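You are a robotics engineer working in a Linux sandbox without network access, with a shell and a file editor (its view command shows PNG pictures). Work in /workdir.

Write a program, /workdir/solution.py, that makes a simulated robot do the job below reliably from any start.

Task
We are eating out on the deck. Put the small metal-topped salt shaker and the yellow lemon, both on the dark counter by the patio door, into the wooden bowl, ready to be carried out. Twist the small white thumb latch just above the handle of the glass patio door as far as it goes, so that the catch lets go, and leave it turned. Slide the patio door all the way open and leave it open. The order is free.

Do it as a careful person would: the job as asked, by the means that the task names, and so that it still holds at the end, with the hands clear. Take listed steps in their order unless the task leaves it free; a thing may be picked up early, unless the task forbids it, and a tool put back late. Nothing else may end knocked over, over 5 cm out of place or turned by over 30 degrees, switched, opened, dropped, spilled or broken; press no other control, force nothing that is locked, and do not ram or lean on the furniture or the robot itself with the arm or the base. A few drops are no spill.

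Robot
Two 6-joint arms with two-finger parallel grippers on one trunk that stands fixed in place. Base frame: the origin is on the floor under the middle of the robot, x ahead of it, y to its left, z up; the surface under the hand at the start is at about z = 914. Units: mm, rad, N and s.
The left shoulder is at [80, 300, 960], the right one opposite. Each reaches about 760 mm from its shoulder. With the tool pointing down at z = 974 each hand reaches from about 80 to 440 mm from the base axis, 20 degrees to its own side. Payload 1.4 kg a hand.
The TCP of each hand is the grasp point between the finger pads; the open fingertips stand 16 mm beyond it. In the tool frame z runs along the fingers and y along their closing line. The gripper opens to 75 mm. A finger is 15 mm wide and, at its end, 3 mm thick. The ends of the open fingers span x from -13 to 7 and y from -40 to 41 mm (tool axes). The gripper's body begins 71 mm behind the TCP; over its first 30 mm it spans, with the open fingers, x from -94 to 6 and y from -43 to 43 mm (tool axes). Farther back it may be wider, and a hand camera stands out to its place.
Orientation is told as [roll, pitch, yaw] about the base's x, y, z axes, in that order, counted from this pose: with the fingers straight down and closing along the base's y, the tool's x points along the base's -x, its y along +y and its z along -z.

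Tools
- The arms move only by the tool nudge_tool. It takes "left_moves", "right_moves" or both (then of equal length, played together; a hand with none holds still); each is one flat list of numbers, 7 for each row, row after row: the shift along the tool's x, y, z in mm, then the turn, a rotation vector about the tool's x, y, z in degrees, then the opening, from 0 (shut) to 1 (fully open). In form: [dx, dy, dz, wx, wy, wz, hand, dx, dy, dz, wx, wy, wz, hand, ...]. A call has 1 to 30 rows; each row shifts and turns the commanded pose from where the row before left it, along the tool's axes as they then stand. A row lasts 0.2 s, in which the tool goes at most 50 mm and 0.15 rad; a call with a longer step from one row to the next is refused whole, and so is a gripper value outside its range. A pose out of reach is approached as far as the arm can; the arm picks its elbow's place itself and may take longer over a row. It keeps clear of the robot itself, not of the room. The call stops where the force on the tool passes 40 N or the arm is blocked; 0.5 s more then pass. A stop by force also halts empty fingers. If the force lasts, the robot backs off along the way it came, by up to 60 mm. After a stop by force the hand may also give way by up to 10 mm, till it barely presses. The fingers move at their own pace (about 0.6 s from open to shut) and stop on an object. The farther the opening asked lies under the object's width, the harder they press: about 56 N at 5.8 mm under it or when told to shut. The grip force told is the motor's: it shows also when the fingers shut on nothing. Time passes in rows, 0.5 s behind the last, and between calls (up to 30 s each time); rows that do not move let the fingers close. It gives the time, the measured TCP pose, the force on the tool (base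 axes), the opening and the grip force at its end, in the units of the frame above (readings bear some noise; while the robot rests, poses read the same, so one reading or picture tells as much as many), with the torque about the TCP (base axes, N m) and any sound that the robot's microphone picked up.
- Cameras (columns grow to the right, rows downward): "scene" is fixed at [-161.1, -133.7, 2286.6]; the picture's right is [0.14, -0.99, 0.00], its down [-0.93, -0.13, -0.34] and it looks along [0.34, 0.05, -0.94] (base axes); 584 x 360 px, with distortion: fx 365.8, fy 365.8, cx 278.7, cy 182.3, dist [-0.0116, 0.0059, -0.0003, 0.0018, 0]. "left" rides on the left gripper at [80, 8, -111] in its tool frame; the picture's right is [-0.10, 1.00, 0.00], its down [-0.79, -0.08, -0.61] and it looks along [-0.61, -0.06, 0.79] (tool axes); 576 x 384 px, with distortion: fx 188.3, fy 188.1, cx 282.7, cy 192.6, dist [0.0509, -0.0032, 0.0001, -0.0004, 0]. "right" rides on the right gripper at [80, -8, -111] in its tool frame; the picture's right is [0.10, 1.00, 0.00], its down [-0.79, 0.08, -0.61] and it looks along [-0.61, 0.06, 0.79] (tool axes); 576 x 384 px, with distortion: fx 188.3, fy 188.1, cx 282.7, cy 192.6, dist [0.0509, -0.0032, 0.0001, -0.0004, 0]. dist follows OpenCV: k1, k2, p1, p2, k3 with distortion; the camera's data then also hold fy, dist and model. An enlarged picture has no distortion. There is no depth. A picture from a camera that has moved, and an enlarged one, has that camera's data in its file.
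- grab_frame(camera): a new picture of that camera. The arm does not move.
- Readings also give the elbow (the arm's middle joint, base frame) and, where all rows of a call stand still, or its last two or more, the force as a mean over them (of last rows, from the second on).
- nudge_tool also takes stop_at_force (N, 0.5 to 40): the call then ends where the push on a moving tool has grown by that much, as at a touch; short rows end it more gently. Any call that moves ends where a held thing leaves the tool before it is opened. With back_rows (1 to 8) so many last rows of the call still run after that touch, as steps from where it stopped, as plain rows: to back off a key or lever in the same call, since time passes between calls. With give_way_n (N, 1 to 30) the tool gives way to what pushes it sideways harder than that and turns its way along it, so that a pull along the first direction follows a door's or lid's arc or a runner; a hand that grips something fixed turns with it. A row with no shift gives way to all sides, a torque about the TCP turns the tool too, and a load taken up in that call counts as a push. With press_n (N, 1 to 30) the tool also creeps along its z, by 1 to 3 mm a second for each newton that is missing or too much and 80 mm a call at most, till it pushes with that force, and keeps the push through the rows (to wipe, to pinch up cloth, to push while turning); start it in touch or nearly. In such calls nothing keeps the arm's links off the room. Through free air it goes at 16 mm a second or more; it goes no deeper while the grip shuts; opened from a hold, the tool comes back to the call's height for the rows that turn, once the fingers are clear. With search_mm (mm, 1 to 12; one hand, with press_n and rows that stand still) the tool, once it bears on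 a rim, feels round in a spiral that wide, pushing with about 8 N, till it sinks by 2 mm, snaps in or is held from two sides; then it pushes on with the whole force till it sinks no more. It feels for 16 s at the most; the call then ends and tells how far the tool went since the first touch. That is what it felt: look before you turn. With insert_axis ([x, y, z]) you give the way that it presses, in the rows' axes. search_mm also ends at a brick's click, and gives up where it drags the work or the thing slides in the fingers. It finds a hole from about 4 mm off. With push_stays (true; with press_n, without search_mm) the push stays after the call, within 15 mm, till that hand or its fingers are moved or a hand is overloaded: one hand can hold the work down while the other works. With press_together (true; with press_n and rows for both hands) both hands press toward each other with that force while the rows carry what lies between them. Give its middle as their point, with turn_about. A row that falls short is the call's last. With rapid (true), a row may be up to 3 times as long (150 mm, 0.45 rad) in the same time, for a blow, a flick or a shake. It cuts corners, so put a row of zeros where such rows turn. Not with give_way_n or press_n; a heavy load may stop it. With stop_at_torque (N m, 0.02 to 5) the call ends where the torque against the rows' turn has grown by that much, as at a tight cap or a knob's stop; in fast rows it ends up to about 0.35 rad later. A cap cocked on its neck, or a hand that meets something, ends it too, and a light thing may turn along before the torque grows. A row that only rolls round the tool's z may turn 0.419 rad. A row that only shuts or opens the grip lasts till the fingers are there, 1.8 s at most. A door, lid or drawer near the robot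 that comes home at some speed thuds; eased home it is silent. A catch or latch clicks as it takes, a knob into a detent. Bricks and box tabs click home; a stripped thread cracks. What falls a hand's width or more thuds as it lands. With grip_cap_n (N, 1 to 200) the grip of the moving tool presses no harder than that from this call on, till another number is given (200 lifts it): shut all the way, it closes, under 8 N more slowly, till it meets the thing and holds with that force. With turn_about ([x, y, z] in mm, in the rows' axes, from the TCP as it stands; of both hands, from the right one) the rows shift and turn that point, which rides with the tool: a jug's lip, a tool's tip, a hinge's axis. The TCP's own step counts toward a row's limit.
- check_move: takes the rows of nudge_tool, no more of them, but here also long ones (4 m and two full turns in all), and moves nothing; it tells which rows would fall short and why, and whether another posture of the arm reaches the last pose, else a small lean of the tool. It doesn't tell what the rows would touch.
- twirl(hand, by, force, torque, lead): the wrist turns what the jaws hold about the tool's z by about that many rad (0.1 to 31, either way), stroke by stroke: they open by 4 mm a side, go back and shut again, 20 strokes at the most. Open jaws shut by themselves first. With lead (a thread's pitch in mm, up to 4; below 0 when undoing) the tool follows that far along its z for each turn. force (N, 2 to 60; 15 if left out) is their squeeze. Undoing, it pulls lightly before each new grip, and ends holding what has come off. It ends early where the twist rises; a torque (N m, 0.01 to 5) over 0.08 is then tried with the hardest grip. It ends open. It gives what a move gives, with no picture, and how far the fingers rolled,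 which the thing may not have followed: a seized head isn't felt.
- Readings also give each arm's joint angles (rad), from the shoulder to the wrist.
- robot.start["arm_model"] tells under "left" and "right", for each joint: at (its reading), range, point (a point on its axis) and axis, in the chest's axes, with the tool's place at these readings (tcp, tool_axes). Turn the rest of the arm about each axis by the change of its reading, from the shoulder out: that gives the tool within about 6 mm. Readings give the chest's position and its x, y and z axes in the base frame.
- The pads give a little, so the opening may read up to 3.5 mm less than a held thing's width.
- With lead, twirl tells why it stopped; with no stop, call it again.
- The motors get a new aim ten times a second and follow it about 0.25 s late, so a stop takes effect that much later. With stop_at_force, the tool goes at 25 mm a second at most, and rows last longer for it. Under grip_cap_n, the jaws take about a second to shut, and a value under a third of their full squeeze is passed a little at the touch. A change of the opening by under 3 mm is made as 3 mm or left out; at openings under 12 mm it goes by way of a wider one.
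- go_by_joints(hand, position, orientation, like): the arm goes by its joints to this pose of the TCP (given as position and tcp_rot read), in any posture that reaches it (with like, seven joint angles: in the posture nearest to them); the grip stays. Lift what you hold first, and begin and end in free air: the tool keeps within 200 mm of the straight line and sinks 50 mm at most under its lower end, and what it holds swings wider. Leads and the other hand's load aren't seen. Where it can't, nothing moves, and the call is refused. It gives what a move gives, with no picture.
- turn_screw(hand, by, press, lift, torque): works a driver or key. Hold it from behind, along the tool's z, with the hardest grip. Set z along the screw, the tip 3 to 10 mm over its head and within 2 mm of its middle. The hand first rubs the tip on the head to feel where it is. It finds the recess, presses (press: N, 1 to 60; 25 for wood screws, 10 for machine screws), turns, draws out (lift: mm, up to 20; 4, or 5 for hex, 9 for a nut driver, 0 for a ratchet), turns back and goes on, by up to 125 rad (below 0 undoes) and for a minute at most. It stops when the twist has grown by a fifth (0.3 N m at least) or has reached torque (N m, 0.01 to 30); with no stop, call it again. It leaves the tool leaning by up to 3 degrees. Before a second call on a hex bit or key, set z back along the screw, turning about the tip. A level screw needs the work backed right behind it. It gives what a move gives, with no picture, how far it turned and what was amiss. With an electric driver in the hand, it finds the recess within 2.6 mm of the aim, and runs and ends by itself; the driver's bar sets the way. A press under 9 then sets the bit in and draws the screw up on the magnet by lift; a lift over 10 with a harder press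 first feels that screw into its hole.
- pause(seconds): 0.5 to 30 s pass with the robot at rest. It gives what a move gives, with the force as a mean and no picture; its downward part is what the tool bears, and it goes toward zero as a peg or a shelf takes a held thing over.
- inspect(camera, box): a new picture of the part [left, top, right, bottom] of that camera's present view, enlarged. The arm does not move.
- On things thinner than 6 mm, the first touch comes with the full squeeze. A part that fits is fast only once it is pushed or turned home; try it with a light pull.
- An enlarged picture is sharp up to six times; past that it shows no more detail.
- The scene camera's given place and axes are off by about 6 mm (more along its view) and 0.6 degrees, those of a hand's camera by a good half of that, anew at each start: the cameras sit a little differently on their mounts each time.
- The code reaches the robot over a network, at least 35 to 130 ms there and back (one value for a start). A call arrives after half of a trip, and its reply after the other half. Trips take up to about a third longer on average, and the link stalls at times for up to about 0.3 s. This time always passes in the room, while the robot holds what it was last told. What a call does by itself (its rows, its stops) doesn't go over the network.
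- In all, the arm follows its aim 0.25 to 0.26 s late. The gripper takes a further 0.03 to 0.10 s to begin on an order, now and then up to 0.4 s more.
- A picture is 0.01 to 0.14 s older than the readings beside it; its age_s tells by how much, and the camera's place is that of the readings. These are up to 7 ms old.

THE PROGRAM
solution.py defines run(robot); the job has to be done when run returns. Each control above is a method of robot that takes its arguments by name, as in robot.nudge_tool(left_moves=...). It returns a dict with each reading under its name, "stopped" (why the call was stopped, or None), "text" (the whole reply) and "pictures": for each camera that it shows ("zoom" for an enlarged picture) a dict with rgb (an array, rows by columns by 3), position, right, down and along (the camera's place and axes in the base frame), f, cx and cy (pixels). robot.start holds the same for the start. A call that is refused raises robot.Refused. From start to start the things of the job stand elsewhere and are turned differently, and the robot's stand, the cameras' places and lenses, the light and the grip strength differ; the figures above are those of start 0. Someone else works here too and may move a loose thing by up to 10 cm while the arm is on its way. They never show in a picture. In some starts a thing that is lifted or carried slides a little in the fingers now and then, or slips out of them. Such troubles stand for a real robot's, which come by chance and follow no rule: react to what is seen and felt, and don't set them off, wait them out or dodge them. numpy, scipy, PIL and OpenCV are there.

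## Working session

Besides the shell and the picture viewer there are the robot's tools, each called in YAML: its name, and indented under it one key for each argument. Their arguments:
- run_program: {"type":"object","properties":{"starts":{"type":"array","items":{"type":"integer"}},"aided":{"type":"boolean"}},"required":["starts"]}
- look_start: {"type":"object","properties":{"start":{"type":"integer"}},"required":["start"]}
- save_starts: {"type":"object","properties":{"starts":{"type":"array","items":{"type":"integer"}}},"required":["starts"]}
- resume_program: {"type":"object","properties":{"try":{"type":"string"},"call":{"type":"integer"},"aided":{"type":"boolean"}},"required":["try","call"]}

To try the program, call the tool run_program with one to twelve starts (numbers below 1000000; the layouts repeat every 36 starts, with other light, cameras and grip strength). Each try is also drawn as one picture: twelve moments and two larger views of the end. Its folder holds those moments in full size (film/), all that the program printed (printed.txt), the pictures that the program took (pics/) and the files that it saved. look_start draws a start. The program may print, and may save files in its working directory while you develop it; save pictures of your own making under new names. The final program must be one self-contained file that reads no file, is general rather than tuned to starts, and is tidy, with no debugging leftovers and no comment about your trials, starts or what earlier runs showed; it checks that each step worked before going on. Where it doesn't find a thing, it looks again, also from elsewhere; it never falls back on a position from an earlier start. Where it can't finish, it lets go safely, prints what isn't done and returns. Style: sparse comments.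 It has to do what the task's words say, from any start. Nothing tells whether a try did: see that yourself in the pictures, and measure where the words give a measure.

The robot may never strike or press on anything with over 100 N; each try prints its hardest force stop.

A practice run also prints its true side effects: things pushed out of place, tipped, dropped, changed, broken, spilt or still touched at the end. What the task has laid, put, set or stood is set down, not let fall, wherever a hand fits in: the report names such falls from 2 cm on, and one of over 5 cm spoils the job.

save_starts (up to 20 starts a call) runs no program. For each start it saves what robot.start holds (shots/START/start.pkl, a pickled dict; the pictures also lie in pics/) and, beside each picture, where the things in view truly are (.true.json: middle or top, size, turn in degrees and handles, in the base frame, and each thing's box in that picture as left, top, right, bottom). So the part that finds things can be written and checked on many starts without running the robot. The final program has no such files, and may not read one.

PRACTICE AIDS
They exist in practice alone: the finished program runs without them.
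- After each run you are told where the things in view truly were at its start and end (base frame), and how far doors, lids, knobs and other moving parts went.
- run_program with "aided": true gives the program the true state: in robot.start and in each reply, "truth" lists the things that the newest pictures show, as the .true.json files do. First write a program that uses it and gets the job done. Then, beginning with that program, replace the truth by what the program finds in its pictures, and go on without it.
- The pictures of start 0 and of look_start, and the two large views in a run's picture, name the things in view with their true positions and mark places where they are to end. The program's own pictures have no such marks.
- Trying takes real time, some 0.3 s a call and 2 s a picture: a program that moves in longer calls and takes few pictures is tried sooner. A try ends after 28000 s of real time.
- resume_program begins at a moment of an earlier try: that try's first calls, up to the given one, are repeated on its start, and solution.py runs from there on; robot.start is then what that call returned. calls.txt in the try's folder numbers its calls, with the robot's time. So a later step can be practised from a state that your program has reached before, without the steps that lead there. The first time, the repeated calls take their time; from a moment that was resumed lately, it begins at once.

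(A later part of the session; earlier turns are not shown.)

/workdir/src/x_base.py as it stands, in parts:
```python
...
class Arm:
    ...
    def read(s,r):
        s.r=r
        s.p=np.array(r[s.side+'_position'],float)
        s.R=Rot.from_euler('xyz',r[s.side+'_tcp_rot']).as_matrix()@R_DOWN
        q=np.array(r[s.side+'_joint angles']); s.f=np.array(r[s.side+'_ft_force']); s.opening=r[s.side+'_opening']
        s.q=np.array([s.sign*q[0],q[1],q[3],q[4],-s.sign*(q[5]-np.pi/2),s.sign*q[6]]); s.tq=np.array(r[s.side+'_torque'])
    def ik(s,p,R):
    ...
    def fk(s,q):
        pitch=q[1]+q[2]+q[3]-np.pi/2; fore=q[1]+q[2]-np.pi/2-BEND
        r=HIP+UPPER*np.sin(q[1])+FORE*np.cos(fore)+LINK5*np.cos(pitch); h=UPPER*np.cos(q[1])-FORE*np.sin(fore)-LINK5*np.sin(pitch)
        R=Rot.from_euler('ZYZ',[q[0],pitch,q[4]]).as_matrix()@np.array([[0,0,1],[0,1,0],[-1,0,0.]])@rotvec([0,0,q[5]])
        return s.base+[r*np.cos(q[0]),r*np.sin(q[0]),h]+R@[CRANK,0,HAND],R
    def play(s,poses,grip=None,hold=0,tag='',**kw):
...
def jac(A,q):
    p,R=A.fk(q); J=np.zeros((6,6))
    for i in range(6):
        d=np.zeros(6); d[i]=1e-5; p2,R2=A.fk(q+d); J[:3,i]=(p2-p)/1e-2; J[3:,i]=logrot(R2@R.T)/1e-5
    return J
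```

resume_program:
  try: "008_start4"
  call: 25
  aided: true

```text
start 4: the program ran to its end; ended at 44 s after 14 calls; force stops 0; side effects: patio door is still touched; patio door was not taken as far as it goes; picture: runs/011_start4/film.png
truly, at the start (base frame, mm): salt shaker middle [383.0, -540.0, 958.0], turned -157.0 degrees; wooden bowl middle [166.0, -670.0, 970.0], turned 48.0 degrees; lemon middle [413.0, -734.0, 942.0], turned -18.0 degrees; patio door latch middle [671.0, -102.0, 1132.0], turned to -0.0 degrees (shut 0.0, open 50.0); patio door middle [698.0, 297.0, 993.0], slid to 0.0 (shut 0.0, open 740.0)
truly, at the end (base frame, mm): salt shaker middle [383.0, -540.0, 958.0], turned -157.0 degrees; wooden bowl middle [166.0, -670.0, 970.0], turned 48.0 degrees; lemon middle [413.0, -734.0, 942.0], turned -18.0 degrees; patio door latch middle [671.0, -105.0, 1141.0], turned to 50.0 degrees (shut 0.0, open 50.0); patio door middle [698.0, 297.0, 993.0], slid to 0.1 (shut 0.0, open 740.0)
truly, parts that move: patio door latch turns from 0 (shut) to 50 (open) degrees: -0 at the start, -0 to 50 on the way, 50 at the end; patio door slides from 0 (shut) to 740 (open) mm: 0 at the start, 0 to 0.1 on the way, 0.1 at the end
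 l 29.0 p [ 450.9  201.  1048. ] err [ 0.9  1.  -2. ] [0.1 0.6 0.6] f [6.1 1.  2. ] tq [ 0.03  0.02 -0.01] op 41.0 0.1
 l 31.5 p [574.8   8.6 984.5] err [-2.3  1.8  2.5] [ 0.2 -0.1 -0.1] f [-4.2  1.6  2.3] tq [0.04 0.03 0.02] op 41.0 0.1
 l 32.5 p [606.4 -25.  987.6] err [-0.9 -3.6  5.6] [-0.2 -1.1 -0.7] f [-9.6  3.1  1.2] tq [-0.03 -0.09 -0.03] op 41.0 0.0
in l 35.3 p [626.1 -71.5 981.9] err [ 0.3  0.7 -0.1] [-0.4 -0.5  0.1] f [-6.3  4.2  1.3] tq [-0.02 -0.1  -0.01] op 41.0 0.1
shut l 37.1 p [626.4 -71.5 981.9] err [0.3 0.  0. ] [-0.9  4.1  0.9] f [-5.8  2.3  1.7] tq [-0.59  0.33  0.26] op 14.0 57.1
F6 l 38.3 p [630.2 -66.9 981.9] err [-16.1 -22.3   2.6] [-0.4 -0.2 -3.5] f [ 1.4 -4.9  0.7] tq [-0.56  0.33  0.45] op 14.0 57.4
    dq [0.033, -0.001, 0.004, 0.009, 0.029, 0.009] tau [ 1.83  0.29  0.6   0.18 -0.38  0.54]
F9 l 39.3 p [631.6 -65.1 981.8] err [-27.8 -40.3   4.3] [-0.7 -0.2 -6.4] f [-5.4 -6.   2. ] tq [-0.44  0.23  0.67] op 14.0 56.6
    dq [0.062, -0.003, 0.008, 0.013, 0.049, 0.014] tau [4.73 1.31 0.47 0.21 0.53 0.7 ]
F12 l 40.3 p [632.8 -63.9 981.7] err [-36.8 -54.9   6.2] [-1.  -0.4 -8.6] f [ -0.6 -11.5   0.5] tq [-0.56  0.14  0.59] op 14.0 57.0
    dq [0.082, -0.001, 0.009, 0.017, 0.068, 0.017] tau [6.22 0.32 0.76 0.34 0.2  0.56]
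F15 l 41.4 p [633.8 -62.6 981.2] err [-45.3 -70.2   7.3] [ -1.3  -0.5 -10.8] f [ -9.5 -11.4   1. ] tq [-0.43  0.08  0.94] op 14.0 56.9
    dq [0.104, -0.004, 0.011, 0.026, 0.085, 0.024] tau [ 9.05  0.83 -0.05  0.07  1.22  0.82]
F18 l 42.4 p [634.7 -61.4 981.1] err [-53.3 -85.3   9.3] [ -1.5  -0.5 -13.2] f [-10.2 -13.6   1.1] tq [-0.22  0.05  1.01] op 14.0 56.9
    dq [0.125, -0.002, 0.014, 0.023, 0.104, 0.026] tau [10.49  0.84 -0.04  0.04  1.4   0.78]
F21 l 43.9 p [629.3 -67.3 982. ] err [ -66.7 -107.6   12.2] [ -2.2  -0.5 -16.3] f [-9.6  2.5 -0.2] tq [-0.39 -0.32  0.31] op 14.0 56.8 stops so far: 1 stopped in row 2 (left hand): the arm was blocked (hand on something outside); the commanded pose is now the measured one
    dq [0.158, -0.0, 0.011, 0.039, 0.127, 0.042] tau [ 1.79  0.53 -0.85 -0.04  1.05  0.2 ]
```

```bash
cd /workdir; tail -15 runs/011_start4/calls.txt | head -8; cat > src/x4.py <<'E'
def run(robot):
    L=Arm(robot,'left'); L.grip=0
    K=np.array([80,80,80,10,10,10.])
    q0=L.q.copy(); p0,R0=L.fk(q0); qc=q0.copy(); J=jac(L,q0)
    rad=(L.base-p0)*[1,1,0]; rad/=np.linalg.norm(rad); tan=np.array([rad[1],-rad[0],0]); print(rad,tan,q0)
    for Ft,Fr in [(8,8),(12,16),(14,22),(15,26),(15,30),(15,34),(15,37),(15,40),(15,43),(15,46)]:
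        qn=L.q+J[:3].T@(Ft*tan+Fr*rad)/K
        r=L.play([L.fk(qc+(qn-qc)*k/3) for k in range(4)],tag=f'F{Ft},{Fr}'); qc=qn
        print('    dq',(qc-L.q).round(3).tolist(),'tau',-jac(L,L.q).T@np.r_[L.f,L.tq])
        if r['stopped'] or L.p[1]>p0[1]+60: break
    robot.grab_frame(camera='left')
E
cat src/x_base.py src/x4.py > solution.py
```

```text
25 26.2 s inspect
26 29.0 s nudge_tool
27 31.5 s nudge_tool
28 32.5 s nudge_tool
29 32.6 s grab_frame
30 35.3 s nudge_tool
31 37.1 s nudge_tool
32 37.2 s grab_frame
```

resume_program:
  try: "011_start4"
  call: 31
  aided: true

```text
start 4: the program ran to its end; ended at 49 s after 11 calls; force stops 0; side effects: patio door is still touched; patio door was not taken as far as it goes; picture: runs/012_start4/film.png
truly, at the start (base frame, mm): salt shaker middle [383.0, -540.0, 958.0], turned -157.0 degrees; wooden bowl middle [166.0, -670.0, 970.0], turned 48.0 degrees; lemon middle [413.0, -734.0, 942.0], turned -18.0 degrees; patio door latch middle [671.0, -102.0, 1132.0], turned to -0.0 degrees (shut 0.0, open 50.0); patio door middle [698.0, 297.0, 993.0], slid to 0.0 (shut 0.0, open 740.0)
truly, at the end (base frame, mm): salt shaker middle [383.0, -540.0, 958.0], turned -157.0 degrees; wooden bowl middle [166.0, -670.0, 970.0], turned 48.0 degrees; lemon middle [413.0, -734.0, 942.0], turned -18.0 degrees; patio door latch middle [671.0, -76.0, 1141.0], turned to 50.0 degrees (shut 0.0, open 50.0); patio door middle [698.0, 326.0, 993.0], slid to 29.2 (shut 0.0, open 740.0)
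truly, parts that move: patio door latch turns from 0 (shut) to 50 (open) degrees: -0 at the start, -0 to 50 on the way, 50 at the end; patio door slides from 0 (shut) to 740 (open) mm: 0 at the start, 0 to 29.2 on the way, 29.2 at the end
[-0.84  0.55 -0.  ] [0.55 0.84 0.  ] [-0.4   0.98  1.15 -0.56 -0.8  -0.07]
F8,8 l 38.4 p [631.1 -65.2 981.5] err [-21.  -35.6   7.6] [-0.9 -1.4 -4.5] f [ 3.3 -9.5  3.8] tq [0.12 0.53 0.5 ] op 14.0 57.5
    dq [0.057, -0.002, 0.011, 0.027, 0.022, 0.008] tau [ 3.72  1.77  1.91  0.47 -0.45  0.48]
F12,16 l 39.6 p [631.9 -63.1 981. ] err [-27.9 -59.5  15.9] [-1.4 -3.8 -6.1] f [  1.5 -15.2   1.4] tq [-0.38  0.3   0.82] op 14.0 57.1
    dq [0.097, -0.006, 0.023, 0.056, 0.008, 0.002] tau [ 7.33  0.62  1.34  0.44 -0.15  0.61]
F14,22 l 40.8 p [632.  -62.1 980.6] err [-25.5 -69.3  23.2] [-1.6 -6.2 -5.2] f [  3.2 -19.2   2.1] tq [-0.23  0.38  0.58] op 14.0 57.1
    dq [0.117, -0.007, 0.032, 0.081, -0.027, -0.007] tau [9.25 0.88 1.89 0.58 0.05 0.63]
F15,26 l 42.0 p [632.1 -61.4 981.1] err [-21.7 -72.9  28.7] [-1.6 -7.7 -4.3] f [  4.7 -22.5   0.5] tq [-0.21  0.29  0.56] op 14.0 56.9
    dq [0.125, -0.006, 0.042, 0.087, -0.05, -0.017] tau [10.61 -0.13  1.6   0.49  0.01  0.52]
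F15,30 l 43.2 p [631.3 -61.4 980.5] err [-13.4 -71.3  31.2] [-1.4 -9.4 -2.2] f [  4.9 -21.9   0.9] tq [-0.46  0.23  0.4 ] op 14.0 56.9
    dq [0.126, -0.01, 0.05, 0.1, -0.088, -0.028] tau [10.34  0.28  1.92  0.74  0.09  0.53]
F15,34 l 44.4 p [630.3 -59.8 980.3] err [ -4.7 -67.9  34.7] [ -1.3 -11.4  -0.4] f [ 12.5 -25.4   0.8] tq [0.   0.38 0.54] op 14.0 57.4
    dq [0.122, -0.009, 0.058, 0.115, -0.119, -0.043] tau [ 9.46 -0.27  2.58  0.85 -1.11  0.24]
F15,37 l 45.6 p [629.3 -56.7 980.2] err [  2.  -65.6  35.6] [ -1.  -12.7   0.9] f [ 11.8 -25.    3.9] tq [0.7  0.58 0.45] op 14.0 56.6
    dq [0.12, -0.01, 0.064, 0.121, -0.14, -0.051] tau [ 9.57  1.3   3.33  0.97 -1.01  0.22]
F15,40 l 46.9 p [628.2 -50.3 979.9] err [  9.9 -61.2  36.2] [ -0.8 -14.3   2. ] f [ 13.7 -24.7   0. ] tq [-0.29  0.15  0.49] op 14.4 57.0
    dq [0.111, -0.01, 0.071, 0.129, -0.154, -0.063] tau [ 8.75 -0.48  2.61  1.17 -1.46 -0.  ]
F15,43 l 48.1 p [626.9 -42.1 979. ] err [ 17.5 -59.8  34.2] [ -0.1 -15.7   3.4] f [ 15.  -24.8   1.3] tq [-0.01  0.31  0.55] op 14.4 57.2
    dq [0.111, -0.011, 0.073, 0.135, -0.181, -0.078] tau [ 8.36  0.1   3.04  1.28 -1.82 -0.01]
F15,46 l 49.3 p [625.2 -32.1 978.4] err [ 26.  -57.3  33. ] [  0.6 -17.3   4.9] f [ 14.7 -23.8   2.2] tq [0.29 0.4  0.53] op 14.8 57.1
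    dq [0.106, -0.014, 0.086, 0.132, -0.204, -0.095] tau [ 8.04  0.51  3.1   1.28 -1.9  -0.01]
```

```bash
cd /workdir
cat > src/x4.py <<'E'
def run(robot):
    L=Arm(robot,'left'); L.grip=0
    K=np.array([80,80,80,10,10,10.])
    q0=L.q.copy(); p0,R0=L.fk(q0); p0=p0+[4,8,0]
    def cmd(s,F):
        q=L.ik(p0+[0,s,0],R0); J=jac(L,q)
        fx=-12*max(0,1-s/300)*F/26
        return q+J[:3].T@[fx,F,0]/K
    qs=[q0]+[cmd(0,F) for F in (5,10,15,19,22)]+[cmd(10*k,26) for k in range(1,8)]
    def go(qs):
        r=L.play([L.fk(q) for q in qs],tag='s')
        print('    dq',(qs[-1]-L.q).round(3).tolist(),'tau',-jac(L,L.q).T@np.r_[L.f,L.tq]); return r
    go(qs); s=70
    for i in range(7):
        r=go([cmd(s+10*k,26) for k in range(6)]); s+=50
        if r['stopped']: break
    robot.grab_frame(camera='left')
E
cat src/x_base.py src/x4.py > solution.py
```

```text
(no output)
```

resume_program:
  try: "011_start4"
  call: 31
  aided: true

```text
start 4: the program ran to its end; ended at 41 s after 3 calls; force stops 2, the hardest at 40 N; side effects: patio door is still touched; patio door was not taken as far as it goes; picture: runs/013_start4/film.png
truly, at the start (base frame, mm): salt shaker middle [383.0, -540.0, 958.0], turned -157.0 degrees; wooden bowl middle [166.0, -670.0, 970.0], turned 48.0 degrees; lemon middle [413.0, -734.0, 942.0], turned -18.0 degrees; patio door latch middle [671.0, -102.0, 1132.0], turned to -0.0 degrees (shut 0.0, open 50.0); patio door middle [698.0, 297.0, 993.0], slid to 0.0 (shut 0.0, open 740.0)
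truly, at the end (base frame, mm): salt shaker middle [383.0, -540.0, 958.0], turned -157.0 degrees; wooden bowl middle [166.0, -670.0, 970.0], turned 48.0 degrees; lemon middle [413.0, -734.0, 942.0], turned -18.0 degrees; patio door latch middle [671.0, -101.0, 1141.0], turned to 50.0 degrees (shut 0.0, open 50.0); patio door middle [698.0, 302.0, 993.0], slid to 4.5 (shut 0.0, open 740.0)
truly, parts that move: patio door latch turns from 0 (shut) to 50 (open) degrees: -0 at the start, -0 to 50 on the way, 50 at the end; patio door slides from 0 (shut) to 740 (open) mm: 0 at the start, 0 to 4.5 on the way, 4.5 at the end
s l 39.3 p [628.9 -64.  981.7] err [ -32.1 -161.    19.3] [-1.4 -4.7 -8.4] f [-13.6   5.5   0. ] tq [-0.3  -0.29  0.68] op 14.0 57.5 stops so far: 1, the hardest at 40 N stopped in row 8 (left hand): the force on the tool passed its limit at 40 N (the readings are from after the stop); the commanded pose is now the measured one
    dq [0.277, -0.093, 0.189, 0.001, -0.129, 0.015] tau [ 1.15  0.7  -1.46 -0.25  1.12  0.31]
s l 40.8 p [629.9 -63.1 982.3] err [ -31.9 -218.7   14.5] [-1.9 -3.8 -8.2] f [-6.1  1.2 -0.4] tq [-0.29 -0.2   0.62] op 14.0 57.4 stops so far: 2, the hardest at 40 N stopped in row 5 (left hand): the force on the tool passed its limit at 40 N (the readings are from after the stop); the commanded pose is now the measured one
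    dq [0.388, -0.115, 0.207, 0.01, -0.242, 0.038] tau [ 0.91  0.18 -0.65 -0.01  0.24  0.14]
```

```bash
cd /workdir; cat > src/x4.py <<'E'
def run(robot):
    L=Arm(robot,'left'); L.grip=0
    p,R=L.p.copy(),L.R.copy()
    for i in range(6):
        ps=[(p+[0,5*k,0],R) for k in range(31)]; p=ps[-1][0]
        r=L.play(ps,tag='gw',give_way_n=8)
        print('    q',L.q)
        if r['stopped']: break
E
cat src/x_base.py src/x4.py > solution.py
```

```text
(no output)
```

resume_program:
  try: "011_start4"
  call: 31
  aided: true

```text
start 4: the program ran to its end; ended at 40 s after 1 calls; force stops 1, the hardest at 40 N; side effects: patio door is still touched; patio door was not taken as far as it goes; picture: runs/014_start4/film.png
truly, at the start (base frame, mm): salt shaker middle [383.0, -540.0, 958.0], turned -157.0 degrees; wooden bowl middle [166.0, -670.0, 970.0], turned 48.0 degrees; lemon middle [413.0, -734.0, 942.0], turned -18.0 degrees; patio door latch middle [671.0, -102.0, 1132.0], turned to -0.0 degrees (shut 0.0, open 50.0); patio door middle [698.0, 297.0, 993.0], slid to 0.0 (shut 0.0, open 740.0)
truly, at the end (base frame, mm): salt shaker middle [383.0, -540.0, 958.0], turned -157.0 degrees; wooden bowl middle [166.0, -670.0, 970.0], turned 48.0 degrees; lemon middle [413.0, -734.0, 942.0], turned -18.0 degrees; patio door latch middle [671.0, -105.0, 1141.0], turned to 50.0 degrees (shut 0.0, open 50.0); patio door middle [698.0, 297.0, 993.0], slid to 0.1 (shut 0.0, open 740.0)
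truly, parts that move: patio door latch turns from 0 (shut) to 50 (open) degrees: -0 at the start, -0 to 50 on the way, 50 at the end; patio door slides from 0 (shut) to 740 (open) mm: 0 at the start, 0 to 0.1 on the way, 0.1 at the end
gw l 40.0 p [629.2 -67.9 982.2] err [   3.1 -146.5    0.4] [-0.7  0.1  1.7] f [-2.9  0.4  0.4] tq [-0.05 -0.15  0.7 ] op 14.0 57.5 stops so far: 1, the hardest at 40 N stopped in row 12 (left hand): the force on the tool passed its limit at 40 N (the readings are from after the stop); the commanded pose is now the measured one
    q [-0.4   0.98  1.17 -0.59 -0.78 -0.08]
```

```bash
cd /workdir
cat > src/x4.py <<'E'
def run(robot):
    L=Arm(robot,'left'); L.grip=0
    K=np.array([80,80,80,10,10,10.])
    qc=L.q.copy(); R0=L.R.copy(); y0=L.p[1]
    F=np.zeros(3); moved=0
    for i in range(40):
        p=L.p.copy(); q=L.q.copy()
        s=p[1]-y0
        fy=max(F[1],6)
        ratio=-0.35*max(0,1-s/300)
        adv=0 if moved<4 else min(2*moved,50)
        want=np.array([ratio*fy,fy+(4 if moved<4 else 0),0])
        n=max(3,int(adv/4))
        qs=[qc]
        for k in range(1,n+1):
            qk=L.ik(p+[0,adv*k/n,0],R0); w=min(1,k/3)
            tgt=qk+jac(L,qk)[:3].T@want/K
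            first=L.ik(p,R0); first=first+jac(L,first)[:3].T@want/K
            qs.append(tgt+(1-w)*(qc-first))
        r=L.play([L.fk(x) for x in qs],hold=2,tag=f'{i} adv{adv:.0f}'); qc=qs[-1]
        moved=L.p[1]-p[1]
        J=jac(L,L.q); W=np.linalg.solve(J.T,K*(qc-L.q))
        F=W[:3]
        print('    dq',(qc-L.q).round(3).tolist(),'W',W,'mean',r.get('left_mean force'),'moved',round(moved,1))
        if r['stopped'] or L.p[1]>380: break
E
cat src/x_base.py src/x4.py > solution.py
```

```text
(no output)
```

resume_program:
  try: "011_start4"
  call: 31
  aided: true

```text
start 4: the program ran to its end; ended at 45 s after 5 calls; force stops 0; side effects: patio door is still touched; patio door was not taken as far as it goes; picture: runs/015_start4/film.png
truly, at the start (base frame, mm): salt shaker middle [383.0, -540.0, 958.0], turned -157.0 degrees; wooden bowl middle [166.0, -670.0, 970.0], turned 48.0 degrees; lemon middle [413.0, -734.0, 942.0], turned -18.0 degrees; patio door latch middle [671.0, -102.0, 1132.0], turned to -0.0 degrees (shut 0.0, open 50.0); patio door middle [698.0, 297.0, 993.0], slid to 0.0 (shut 0.0, open 740.0)
truly, at the end (base frame, mm): salt shaker middle [383.0, -540.0, 958.0], turned -157.0 degrees; wooden bowl middle [166.0, -670.0, 970.0], turned 48.0 degrees; lemon middle [413.0, -734.0, 942.0], turned -18.0 degrees; patio door latch middle [671.0, -102.0, 1141.0], turned to 50.0 degrees (shut 0.0, open 50.0); patio door middle [698.0, 301.0, 993.0], slid to 3.3 (shut 0.0, open 740.0)
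truly, parts that move: patio door latch turns from 0 (shut) to 50 (open) degrees: -0 at the start, -0 to 50 on the way, 50 at the end; patio door slides from 0 (shut) to 740 (open) mm: 0 at the start, 0 to 3.3 on the way, 3.3 at the end
0 adv0 l 38.8 p [630.7 -65.6 981.6] err [-18.7 -32.    7.6] [-0.8 -1.3 -4. ] f [ 4.1 -8.3  2.7] tq [0.24 0.61 0.24] op 14.0 57.0
    dq [0.05, -0.003, 0.013, 0.023, 0.021, 0.007] W [-5.63  9.75 -0.33 -0.11 -0.2   0.5 ] mean [4.6, -9.04, 1.98] moved 5.8
1 adv12 l 40.4 p [630.6 -64.4 981.7] err [-16.5 -43.3   8.8] [-0.8 -1.9 -2.7] f [  6.3 -14.5   0.9] tq [0.17 0.69 0.18] op 14.0 57.5
    dq [0.074, -0.013, 0.032, 0.018, -0.026, 0.003] W [-19.91  20.23  -1.16  -0.92  -0.92   1.67] mean [6.34, -14.68, 1.3] moved 1.2
2 adv0 l 42.0 p [634.  -60.4 980.4] err [-40.3 -84.3  19.1] [-1.8 -4.1 -8.8] f [-10.4 -16.6   0.6] tq [-0.46  0.11  0.78] op 14.0 56.8
    dq [0.136, -0.004, 0.022, 0.066, 0.019, 0.01] W [-5.89 23.19  0.18  0.02  0.06 -0.28] mean [-7.2, -17.44, 1.8] moved 4.0
3 adv8 l 43.7 p [633.5 -60.4 981.1] err [-36.7 -89.1  20.9] [-1.6 -4.5 -7.8] f [  3.3 -23.8   2.1] tq [0.09 0.45 0.59] op 14.0 57.1
    dq [0.146, -0.008, 0.037, 0.057, -0.013, 0.006] W [-17.14  29.76  -1.31  -0.83  -0.62   0.81] mean [5.05, -24.67, 1.49] moved 0.0
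4 adv0 l 45.2 p [628.9 -63.1 981.8] err [ -59.6 -127.    29.1] [ -2.6  -5.6 -14.4] f [-11.5   1.9   0.1] tq [-0.42 -0.41  0.47] op 14.0 57.2 stops so far: 1 stopped in row 5 (left hand): the arm was blocked (hand on something outside); the commanded pose is now the measured one
    dq [0.2, -0.004, 0.035, 0.09, 0.051, 0.02] W [-10.85  34.45  -0.59  -0.14  -0.19   0.36] mean [-3.62, -26.61, 1.01] moved -2.7
```

```bash
cd /workdir; cat > src/x4.py <<'E'
def run(robot):
    L=Arm(robot,'left'); L.grip=0
    K=np.array([80,80,80,10,10,10.]); R0=L.R.copy()
    for i,(Fy,v) in enumerate([(25,3),(25,5),(25,8),(25,10),(25,10)]):
        r=robot.pause(seconds=0.5); L.read(r); f=np.array(r['left_mean force'])
        p=L.p.copy(); qc=L.q+jac(L,L.q).T@-np.r_[f,L.tq]/K
        print('rest',f,L.tq,(qc-L.q).round(3).tolist())
        F=np.array([0.3*np.clip((p[1]-300)/300,-1,1)*Fy,Fy,0])
        prof=[(0,a) for a in (0.3,0.55,0.75,0.9,1)]; s=0
        for k in range(22): s+=v*min(1,(k+1)/4); prof.append((s,1))
        prof+=[(s,0.7),(s,0.35),(s,0)]
        qs=[qc]
        for s,a in prof:
            q=L.ik(p+[0,s,0],R0); F[0]=0.3*np.clip((p[1]+s-300)/300,-1,1)*Fy; qs.append(q+a*jac(L,q)[:3].T@F/K)
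        r=L.play([L.fk(x) for x in qs],tag=f'{i} s{s:.0f}')
        print('   moved',L.p-p)
E
cat src/x_base.py src/x4.py > solution.py
```

```text
(no output)
```

resume_program:
  try: "011_start4"
  call: 31
  aided: true

```text
start 4: the program crashed; ended at 46 s after 4 calls; force stops 0; side effects: patio door is still touched; patio door was not taken as far as it goes; picture: runs/016_start4/film.png
truly, at the start (base frame, mm): salt shaker middle [383.0, -540.0, 958.0], turned -157.0 degrees; wooden bowl middle [166.0, -670.0, 970.0], turned 48.0 degrees; lemon middle [413.0, -734.0, 942.0], turned -18.0 degrees; patio door latch middle [671.0, -102.0, 1132.0], turned to -0.0 degrees (shut 0.0, open 50.0); patio door middle [698.0, 297.0, 993.0], slid to 0.0 (shut 0.0, open 740.0)
truly, at the end (base frame, mm): salt shaker middle [383.0, -540.0, 958.0], turned -157.0 degrees; wooden bowl middle [166.0, -670.0, 970.0], turned 48.0 degrees; lemon middle [413.0, -734.0, 942.0], turned -18.0 degrees; patio door latch middle [671.0, -66.0, 1141.0], turned to 50.0 degrees (shut 0.0, open 50.0); patio door middle [698.0, 337.0, 993.0], slid to 39.7 (shut 0.0, open 740.0)
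truly, parts that move: patio door latch turns from 0 (shut) to 50 (open) degrees: -0 at the start, -0 to 50 on the way, 50 at the end; patio door slides from 0 (shut) to 740 (open) mm: 0 at the start, 0 to 39.7 on the way, 39.7 at the end
rest [-6.08  2.89  0.98] [-0.61  0.29  0.3 ] [0.004, 0.009, -0.006, -0.014, 0.049, 0.07]
0 s62 l 44.9 p [626.9 -27.2 982.1] err [  0.7 -17.3   0.3] [-1.   0.2 -1. ] f [12.2 -7.6 -0.2] tq [ 0.06  0.33 -0.41] op 14.0 57.1
   moved [ 0.7 44.2  0.3]
rest [15.13 -9.88  0.18] [-0.08  0.42 -0.32] [0.012, -0.008, 0.026, 0.035, -0.155, -0.005]
Traceback (most recent call last):
  File "solution.py", line 103, in run
    r=L.play([L.fk(x) for x in qs],tag=f'{i} s{s:.0f}')
  File "solution.py", line 50, in play
    r=s.robot.nudge_tool(**{s.side+'_moves':[float(x) for row in rows[k:k+30] for x in row]},**kw)
Refused: row 1 steps farther than a row can; nothing moved
```

```bash
cd /workdir
cat > src/x4.py <<'E'
def run(robot):
    L=Arm(robot,'left'); L.grip=0
    K=np.array([80,80,80,10,10,10.]); R0=L.R.copy()
    for i,(Fy,v) in enumerate([(26,3),(26,5),(26,8),(26,10),(26,10)]):
        r=robot.pause(seconds=0.5); L.read(r); f=np.array(r['left_mean force'])
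        p=L.p.copy(); qc=L.q+jac(L,L.q).T@-np.r_[f,L.tq]/K
        print('rest',f,L.tq,(qc-L.q).round(3).tolist())
        def cmd(s,a):
            q=L.ik(p+[0,s,0],R0); F=np.array([0.3*np.clip((p[1]+s-300)/300,-1,1)*Fy,Fy,0]); return q+a*jac(L,q)[:3].T@F/K
        qs=[qc+(cmd(0,1)-qc)*a for a in (0,0.25,0.5,0.72,0.88,1)]; s=0
        for k in range(21): s+=v*min(1,(k+1)/4); qs.append(cmd(s,1))
        qs+=[cmd(s-10*(1-a),a) for a in (0.75,0.5,0.25,0)]
        r=L.play([L.fk(x) for x in qs],tag=f'{i} s{s:.0f}')
        print('   moved',L.p-p)
        if L.p[1]>430: break
E
cat src/x_base.py src/x4.py > solution.py
```

```text
(no output)
```

resume_program:
  try: "011_start4"
  call: 31
  aided: true

```text
start 4: the program ran to its end; ended at 64 s after 10 calls; force stops 0; side effects: patio door is still touched; patio door was not taken as far as it goes; picture: runs/017_start4/film.png
truly, at the start (base frame, mm): salt shaker middle [383.0, -540.0, 958.0], turned -157.0 degrees; wooden bowl middle [166.0, -670.0, 970.0], turned 48.0 degrees; lemon middle [413.0, -734.0, 942.0], turned -18.0 degrees; patio door latch middle [671.0, -102.0, 1132.0], turned to -0.0 degrees (shut 0.0, open 50.0); patio door middle [698.0, 297.0, 993.0], slid to 0.0 (shut 0.0, open 740.0)
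truly, at the end (base frame, mm): salt shaker middle [383.0, -540.0, 958.0], turned -157.0 degrees; wooden bowl middle [166.0, -670.0, 970.0], turned 48.0 degrees; lemon middle [413.0, -734.0, 942.0], turned -18.0 degrees; patio door latch middle [671.0, 55.0, 1141.0], turned to 50.0 degrees (shut 0.0, open 50.0); patio door middle [698.0, 458.0, 993.0], slid to 160.2 (shut 0.0, open 740.0)
truly, parts that move: patio door latch turns from 0 (shut) to 50 (open) degrees: -0 at the start, -0 to 50 on the way, 50 at the end; patio door slides from 0 (shut) to 740 (open) mm: 0 at the start, 0 to 160.2 on the way, 160.2 at the end
rest [-6.08  2.89  0.98] [-0.61  0.29  0.3 ] [0.004, 0.009, -0.006, -0.014, 0.049, 0.07]
0 s58 l 44.9 p [626.5 -30.  982.1] err [ 0.3 -7.1  0.3] [-0.7  0.3 -1.4] f [12.1 -4.4 -0.2] tq [ 0.24  0.24 -0.07] op 14.0 57.1
   moved [ 0.3 41.4  0.3]
rest [ 8.9  -4.75  0.5 ] [-0.01  0.29  0.06] [-0.004, -0.002, 0.016, 0.023, -0.122, -0.002]
1 s98 l 52.6 p [627.4  66.6 981.4] err [ 1.   9.2 -0.6] [0.1 0.2 3.5] f [-5.3  1.8  0.1] tq [-0.41 -0.44  0.58] op 14.0 56.9
   moved [ 1.  96.7 -0.6]
rest [-9.27  2.26 -0.06] [-0.24 -0.39  0.69] [0.002, 0.007, -0.014, -0.002, 0.058, 0.008]
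2 s156 l 56.6 p [626.5  79.6 980.7] err [  -0.8 -132.8   -0.4] [ 0.   0.6 -0.5] f [-9.4  0.5 -0.4] tq [-0.23 -0.39  0.66] op 14.0 57.4 stops so far: 1 stopped in row 12 (left hand): the arm was blocked (hand on something outside); the commanded pose is now the measured one
   moved [-0.8 13.2 -0.4]
rest [-5.33  0.5   0.15] [ 0.02 -0.27  0.74] [0.002, 0.006, -0.006, 0.004, 0.007, -0.004]
3 s195 l 60.4 p [626.5  88.7 980.7] err [   0.4 -175.2   -0.3] [-0.5  0.3  0.4] f [-12.    0.9   2.3] tq [ 0.07 -0.26  0.77] op 14.0 56.7 stops so far: 2 stopped in row 11 (left hand): the arm was blocked (hand on something outside); the commanded pose is now the measured one
   moved [ 0.4  9.8 -0.3]
rest [-4.8  -0.65  0.25] [ 0.02 -0.23  0.72] [0.008, 0.006, -0.005, 0.006, 0.007, -0.002]
4 s195 l 64.1 p [626.2  93.9 980.9] err [  -0.2 -179.1    0. ] [-0.4  0.3  0.1] f [-1.9 -1.   1.1] tq [-0.05 -0.18  0.76] op 14.0 57.0 stops so far: 3 stopped in row 11 (left hand): the arm was blocked (hand on something outside); the commanded pose is now the measured one
   moved [-0.2  5.9  0. ]
```

```bash
cd /workdir; tail -11 runs/017_start4/calls.txt
cat > src/x4.py <<'E'
def run(robot):
    L=Arm(robot,'left'); L.grip=0
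    K=np.array([80,80,80,10,10,10.]); R0=L.R.copy()
    for i,(Fy,v) in enumerate([(33,8),(33,15),(36,10)]):
        r=robot.pause(seconds=0.5); L.read(r); f=np.array(r['left_mean force'])
        p=L.p.copy(); qc=L.q+jac(L,L.q).T@-np.r_[f,L.tq]/K
        print('rest',f,L.tq,(qc-L.q).round(3).tolist())
        def cmd(s,a):
            q=L.ik(p+[0,s,0],R0); F=np.array([0.3*np.clip((p[1]+s-300)/300,-1,1)*Fy,Fy,0]); return q+a*jac(L,q)[:3].T@F/K
        qs=[qc+(cmd(0,1)-qc)*a for a in (0,0.25,0.5,0.75,1)]; s=0
        for k in range(12): s+=v*min(1,(k+1)/4); qs.append(cmd(s,1))
        qs+=[cmd(s,a) for a in (0.75,0.5,0.25,0)]
        r=L.play([L.fk(x) for x in qs],tag=f'{i} s{s:.0f}')
        print('   moved',L.p-p)
        if L.p[1]>430: break
E
cat src/x_base.py src/x4.py > solution.py
```

```text
31 37.1 s nudge_tool
32 38.2 s pause
33 44.9 s nudge_tool
34 46.0 s pause
35 52.6 s nudge_tool
36 53.7 s pause
37 56.6 s nudge_tool
38 57.7 s pause
39 60.4 s nudge_tool
40 61.5 s pause
41 64.1 s nudge_tool
```

resume_program:
  try: "017_start4"
  call: 35
  aided: true

```text
start 4: the program ran to its end; ended at 62 s after 6 calls; force stops 0; side effects: patio door is still touched; patio door was not taken as far as it goes; picture: runs/018_start4/film.png
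truly, at the start (base frame, mm): salt shaker middle [383.0, -540.0, 958.0], turned -157.0 degrees; wooden bowl middle [166.0, -670.0, 970.0], turned 48.0 degrees; lemon middle [413.0, -734.0, 942.0], turned -18.0 degrees; patio door latch middle [671.0, -102.0, 1132.0], turned to -0.0 degrees (shut 0.0, open 50.0); patio door middle [698.0, 297.0, 993.0], slid to 0.0 (shut 0.0, open 740.0)
truly, at the end (base frame, mm): salt shaker middle [383.0, -540.0, 958.0], turned -157.0 degrees; wooden bowl middle [166.0, -670.0, 970.0], turned 48.0 degrees; lemon middle [413.0, -734.0, 942.0], turned -18.0 degrees; patio door latch middle [671.0, 43.0, 1141.0], turned to 50.0 degrees (shut 0.0, open 50.0); patio door middle [698.0, 446.0, 993.0], slid to 148.6 (shut 0.0, open 740.0)
truly, parts that move: patio door latch turns from 0 (shut) to 50 (open) degrees: -0 at the start, -0 to 50 on the way, 50 at the end; patio door slides from 0 (shut) to 740 (open) mm: 0 at the start, 0 to 148.6 on the way, 148.6 at the end
rest [-9.43  2.21 -0.1 ] [-0.26 -0.42  0.67] [0.004, 0.008, -0.014, -0.0, 0.062, 0.007]
0 s84 l 55.7 p [627.8  72.4 980.5] err [  1.  -77.9  -0.4] [ 0.   0.1 -0.2] f [-9.3 -1.   0.8] tq [-0.35 -0.4   0.56] op 14.0 57.4 stops so far: 1 stopped in row 7 (left hand): the arm was blocked (hand on something outside); the commanded pose is now the measured one
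   moved [ 1.   6.1 -0.4]
rest [-4.43 -0.75 -0.73] [-0.06 -0.28  0.7 ] [0.009, -0.001, -0.009, -0.003, 0.003, -0.004]
1 s158 l 58.6 p [627.9  76.7 980.7] err [   0.2 -152.6   -0.1] [ 0.  0. -0.] f [-4.5 -1.9  0.8] tq [-0.22 -0.35  0.66] op 14.0 57.8 stops so far: 2 stopped in row 6 (left hand): the arm was blocked (hand on something outside); the commanded pose is now the measured one
   moved [ 0.2  4.9 -0.1]
rest [-4.1  -1.    0.31] [-0.07 -0.22  0.68] [0.01, 0.006, -0.004, 0.01, 0.001, 0.002]
2 s105 l 61.5 p [628.1  82.9 980.6] err [  0.4 -98.   -0.2] [-0.1 -0.1 -0.1] f [-6.  -0.9 -0.4] tq [-0.63 -0.52  0.35] op 14.0 56.6 stops so far: 3 stopped in row 6 (left hand): the arm was blocked (hand on something outside); the commanded pose is now the measured one
   moved [ 0.4  7.  -0.2]
```

```bash
cd /workdir; cat > src/x4.py <<'E'
def run(robot):
    L=Arm(robot,'left'); L.grip=0
    K=np.array([80,80,80,10,10,10.]); R0=L.R.copy()
    def test(name,dirn,amps,**kw):
        r=robot.pause(seconds=0.5); L.read(r); f=np.array(r['left_mean force']); t0=r['t']
        q0=L.q.copy(); qc=L.q+jac(L,L.q).T@-np.r_[f,L.tq]/K
        qs=[qc]+[q0+np.array(dirn)*a for a in amps]
        r=L.play([L.fk(x) for x in qs],tag=name,**kw)
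        print('   dur',round(r['t']-t0,1),'mean',r.get('left_mean force'),'dq',(qs[-1]-L.q).round(3).tolist())
        if not r['stopped']: L.play([L.fk(q0+np.array(dirn)*amps[-1]*a) for a in (1,0.75,0.5,0.25,0)])
    J1=[-1,0,0,0,0,0]
    test('ramp J1 .12+.005k',J1,[0.06]+[0.12+0.005*k for k in range(29)])
    test('hold .17',J1,[0.06,0.12]+[0.17]*20)
    test('hold .19',J1,[0.06,0.12]+[0.19]*20)
    test('hold .24',J1,[0.06,0.12,0.18]+[0.24]*20)
    test('ramp J6 .12+.01k',[0,0,0,0,1,0],[0.06]+[0.12+0.01*k for k in range(29)])
    test('ramp J1 with J6 back',[-1,0,0,0,0.8,0],[0.06]+[0.12+0.005*k for k in range(29)])
E
cat src/x_base.py src/x4.py > solution.py
```

```text
(no output)
```

resume_program:
  try: "011_start4"
  call: 31
  aided: true

```text
start 4: the program crashed; ended at 38 s after 2 calls; force stops 0; side effects: patio door is still touched; patio door was not taken as far as it goes; picture: runs/019_start4/film.png
truly, at the start (base frame, mm): salt shaker middle [383.0, -540.0, 958.0], turned -157.0 degrees; wooden bowl middle [166.0, -670.0, 970.0], turned 48.0 degrees; lemon middle [413.0, -734.0, 942.0], turned -18.0 degrees; patio door latch middle [671.0, -102.0, 1132.0], turned to -0.0 degrees (shut 0.0, open 50.0); patio door middle [698.0, 297.0, 993.0], slid to 0.0 (shut 0.0, open 740.0)
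truly, at the end (base frame, mm): salt shaker middle [383.0, -540.0, 958.0], turned -157.0 degrees; wooden bowl middle [166.0, -670.0, 970.0], turned 48.0 degrees; lemon middle [413.0, -734.0, 942.0], turned -18.0 degrees; patio door latch middle [671.0, -105.0, 1141.0], turned to 50.0 degrees (shut 0.0, open 50.0); patio door middle [698.0, 297.0, 993.0], slid to 0.0 (shut 0.0, open 740.0)
truly, parts that move: patio door latch turns from 0 (shut) to 50 (open) degrees: -0 at the start, -0 to 50 on the way, 50 at the end; patio door slides from 0 (shut) to 740 (open) mm: 0 at the start, 0 to 0 on the way, 0 at the end
Traceback (most recent call last):
  File "solution.py", line 100, in run
    test('ramp J1 .12+.005k',J1,[0.06]+[0.12+0.005*k for k in range(29)])
    ~~~~^^^^^^^^^^^^^^^^^^^^^^^^^^^^^^^^^^^^^^^^^^^^^^^^^^^^^^^^^^^^^^^^^
  File "solution.py", line 96, in test
    r=L.play([L.fk(x) for x in qs],tag=name,**kw)
  File "solution.py", line 50, in play
    r=s.robot.nudge_tool(**{s.side+'_moves':[float(x) for row in rows[k:k+30] for x in row]},**kw)
Refused: row 1 steps farther than a row can; nothing moved
```

```bash
cd /workdir; python3 - <<'E'
s=open('src/x4.py').read()
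s=s.replace("[0.06]+[0.12+0.005*k for k in range(29)]","[0.04,0.08]+[0.12+0.005*k for k in range(28)]").replace("[0.06]+[0.12+0.01*k for k in range(29)]","[0.04,0.08]+[0.12+0.01*k for k in range(28)]").replace("[0.06,0.12]","[0.04,0.08,0.12]").replace("[0.06,0.12,0.18]","[0.04,0.08,0.12,0.18]")
open('src/x4.py','w').write(s)
E
cat src/x_base.py src/x4.py > solution.py
```

```text
(no output)
```

resume_program:
  try: "011_start4"
  call: 31
  aided: true

```text
start 4: the program ran to its end; ended at 74 s after 14 calls; force stops 1, the hardest at 40 N; side effects: patio door is still touched; patio door was not taken as far as it goes; picture: runs/020_start4/film.png
truly, at the start (base frame, mm): salt shaker middle [383.0, -540.0, 958.0], turned -157.0 degrees; wooden bowl middle [166.0, -670.0, 970.0], turned 48.0 degrees; lemon middle [413.0, -734.0, 942.0], turned -18.0 degrees; patio door latch middle [671.0, -102.0, 1132.0], turned to -0.0 degrees (shut 0.0, open 50.0); patio door middle [698.0, 297.0, 993.0], slid to 0.0 (shut 0.0, open 740.0)
truly, at the end (base frame, mm): salt shaker middle [383.0, -540.0, 958.0], turned -157.0 degrees; wooden bowl middle [166.0, -670.0, 970.0], turned 48.0 degrees; lemon middle [413.0, -734.0, 942.0], turned -18.0 degrees; patio door latch middle [671.0, -105.0, 1141.0], turned to 50.0 degrees (shut 0.0, open 50.0); patio door middle [698.0, 297.0, 993.0], slid to 0.0 (shut 0.0, open 740.0)
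truly, parts that move: patio door latch turns from 0 (shut) to 50 (open) degrees: -0 at the start, -0 to 50 on the way, 50 at the end; patio door slides from 0 (shut) to 740 (open) mm: 0 at the start, 0 to 0 on the way, 0 at the end
ramp J1 .12+.005k l 43.1 p [626.8 -73.7 981.9] err [112.6 128.8  -0.6] [-0.1  0.1 18.4] f [-2.1  4.6  1.5] tq [0.45 0.21 0.4 ] op 13.7 57.1 stops so far: 1 stopped in row 22 (left hand): the arm was blocked (hand on something outside); the commanded pose is now the measured one
   dur 4.9 mean None dq [-0.238, 0.028, -0.058, 0.03, -0.084, 0.003]
hold .17 l 49.4 p [623.2 -80.4 982.4] err [67.3 82.7  0.3] [ 0.1 -0.1 10. ] f [-9.2 29.1 -0.4] tq [-1.31 -0.7   0.16] op 13.7 57.2 stops so far: 1
   dur 5.2 mean [-11.01, 29.94, -0.39] dq [-0.154, 0.004, -0.005, 0.002, -0.019, -0.002]
 l 50.8 p [629.5 -70.6 982.3] err [2.4 1.9 0.2] [ 0.  -0.1  1. ] f [-0.6 -1.1  0.3] tq [0.19 0.06 0.22] op 13.7 57.0 stops so far: 1
hold .19 l 53.9 p [627.5 -73.4 982.2] err [78.1 98.2 -0. ] [ 0.   0.  10.6] f [ 1.4  1.5 -0.5] tq [ 0.04  0.12 -0.42] op 13.7 57.2 stops so far: 2, the hardest at 40 N stopped in row 7 (left hand): the force on the tool passed its limit at 40 N (the readings are from after the stop); the commanded pose is now the measured one
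   dur 2.0 mean [-17.66, 32.78, 0.08] dq [-0.185, 0.004, -0.005, 0.0, -0.003, 0.0]
hold .24 l 56.9 p [629.6 -74.6 982. ] err [106.4 122.7  -0.2] [-0.1 -0.6 19.1] f [ 3.5  2.5 -0.3] tq [0.12 0.15 0.12] op 13.7 56.9 stops so far: 3, the hardest at 40 N stopped in row 7 (left hand): the arm was blocked (hand on something outside); the commanded pose is now the measured one
   dur 2.0 mean [8.07, 25.79, 0.32] dq [-0.217, 0.031, -0.065, 0.041, -0.115, -0.005]
ramp J6 .12+.01k l 64.7 p [638.1 -68.4 980.8] err [-40.  -37.   -1.6] [  0.5   0.  -16.7] f [-22.   13.5  -0.5] tq [-0.54 -1.34 -0.15] op 13.7 56.6 stops so far: 3, the hardest at 40 N
   dur 6.7 mean None dq [0.01, 0.012, -0.024, 0.003, 0.28, -0.007]
 l 66.1 p [633.2 -70.8 981.6] err [ 3.5  3.1 -0.6] [0.5 0.3 2. ] f [-2.8 -0.7  2.9] tq [0.25 0.2  0.39] op 13.7 56.8 stops so far: 3, the hardest at 40 N
ramp J1 with J6 back l 74.3 p [638.7 -73.8 980.9] err [ 87.1 116.6  -1.3] [ 1.6 -0.8 18.5] f [-3.1  4.   2. ] tq [ 0.29  0.42 -0.1 ] op 14.0 57.1 stops so far: 4, the hardest at 40 N stopped in row 30 (left hand): the arm was blocked (hand on something outside); the commanded pose is now the measured one
   dur 7.1 mean None dq [-0.176, 0.045, -0.076, 0.018, -0.148, -0.032]
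```

```bash
cd /workdir
cat > src/x4.py <<'E'
def run(robot):
    L=Arm(robot,'left'); L.grip=0
    K=np.array([80,80,80,10,10,10.]); R0=L.R.copy()
    for i,(Fy,v,kw) in enumerate([(31,6,dict(rapid=True)),(31,6,dict(give_way_n=30)),(20,4,dict(press_n=30,insert_axis=[float(x) for x in R0.T@[0,1,0]])),(31,6,dict(stop_at_force=40))]):
        r=robot.pause(seconds=0.5); L.read(r); f=np.array(r['left_mean force'])
        p=L.p.copy(); qc=L.q+jac(L,L.q).T@-np.r_[f,L.tq]/K
        def cmd(s,a):
            q=L.ik(p+[0,s,0],R0); F=np.array([0.3*np.clip((p[1]+s-300)/300,-1,1)*Fy,Fy,0]); return q+a*jac(L,q)[:3].T@F/K
        qs=[qc+(cmd(0,1)-qc)*a for a in (0,0.25,0.5,0.75,1)]; s=0
        for k in range(14): s+=v*min(1,(k+1)/4); qs.append(cmd(s,1))
        qs+=[cmd(s,a) for a in (0.75,0.5,0.25,0)]
        try: r=L.play([L.fk(x) for x in qs],tag=f'{list(kw)} s{s:.0f}',**kw)
        except robot.Refused as e: print('refused',e)
        print('   moved',L.p-p)
E
cat src/x_base.py src/x4.py > solution.py
```

```text
(no output)
```

resume_program:
  try: "017_start4"
  call: 35
  aided: true

```text
start 4: the program ran to its end; ended at 71 s after 8 calls; force stops 0; side effects: patio door is still touched; patio door was not taken as far as it goes; picture: runs/021_start4/film.png
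truly, at the start (base frame, mm): salt shaker middle [383.0, -540.0, 958.0], turned -157.0 degrees; wooden bowl middle [166.0, -670.0, 970.0], turned 48.0 degrees; lemon middle [413.0, -734.0, 942.0], turned -18.0 degrees; patio door latch middle [671.0, -102.0, 1132.0], turned to -0.0 degrees (shut 0.0, open 50.0); patio door middle [698.0, 297.0, 993.0], slid to 0.0 (shut 0.0, open 740.0)
truly, at the end (base frame, mm): salt shaker middle [383.0, -540.0, 958.0], turned -157.0 degrees; wooden bowl middle [166.0, -670.0, 970.0], turned 48.0 degrees; lemon middle [413.0, -734.0, 942.0], turned -18.0 degrees; patio door latch middle [671.0, 89.0, 1141.0], turned to 50.0 degrees (shut 0.0, open 50.0); patio door middle [698.0, 492.0, 993.0], slid to 194.9 (shut 0.0, open 740.0)
truly, parts that move: patio door latch turns from 0 (shut) to 50 (open) degrees: -0 at the start, -0 to 50 on the way, 50 at the end; patio door slides from 0 (shut) to 740 (open) mm: 0 at the start, 0 to 194.9 on the way, 194.9 at the end
['rapid'] s75 l 55.9 p [627.7  72.  980.7] err [  0.9 -69.3  -0.2] [ 0.   0.  -0.2] f [-3.7 -2.1  1.2] tq [-0.18 -0.23  0.67] op 14.0 57.4 stops so far: 1 stopped in row 8 (left hand): the arm was blocked (hand on something outside); the commanded pose is now the measured one
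   moved [ 0.9  5.7 -0.2]
['give_way_n'] s75 l 58.9 p [628.1  73.5 981.1] err [  0.6 -73.    0.3] [-0.  -0.  -0.1] f [-1.  -2.5  0.1] tq [-0.27 -0.28  0.68] op 14.0 56.9 stops so far: 2 stopped in row 7 (left hand): the arm was blocked (hand on something outside); the commanded pose is now the measured one
   moved [0.6 2.  0.3]
['press_n', 'insert_axis'] s50 l 64.1 p [626.9 128.  980.7] err [-1.1  5.  -0.3] [-0.2 -0.1  0. ] f [-7.  -1.6 -0.1] tq [-0.53 -0.51  0.44] op 14.0 56.6 stops so far: 3 stopped in row 18 (left hand): the arm was blocked (hand on something outside); the commanded pose is now the measured one
   moved [-1.1 55.  -0.3]
['stop_at_force'] s75 l 71.3 p [627.1 128.7 980.4] err [  0.3 -73.6  -0.3] [-0.2 -0.1  0.2] f [-9.1 -1.8 -0.5] tq [-0.5  -0.49  0.51] op 14.0 57.0 stops so far: 4 stopped in row 4 (left hand): the arm was blocked (hand on something outside); the commanded pose is now the measured one
   moved [ 0.3  1.4 -0.3]
```

```bash
cd /workdir; cat > src/x4.py <<'E'
def run(robot):
    L=Arm(robot,'left'); L.grip=0
    K=np.array([80,80,80,10,10,10.]); R0=L.R.copy()
    rad=(L.base-L.p)*[1,1,0]; rad/=np.linalg.norm(rad); tan=-np.array([rad[1],-rad[0],0])
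    for F0,hold,kw in [(10,26,dict(press_n=28,insert_axis=[float(x) for x in R0.T@tan])),(10,26,dict(press_n=20,insert_axis=[float(x) for x in R0.T@tan]))]:
        r=robot.pause(seconds=0.5); L.read(r); f=np.array(r['left_mean force']); t0=r['t']
        q0=L.q.copy(); qc=L.q+jac(L,L.q).T@-np.r_[f,L.tq]/K
        q1=q0+jac(L,q0)[:3].T@(tan*F0)/K
        r=L.play([L.fk(qc+(q1-qc)*a) for a in (0,.25,.5,.75,1)],hold=hold,tag='press',**kw)
        m=np.array(r.get('left_mean force',[0,0,0])); print('   dur',round(r['t']-t0,1),'mean',m,m@tan,L.f@tan)
E
cat src/x_base.py src/x4.py > solution.py
```

```text
(no output)
```

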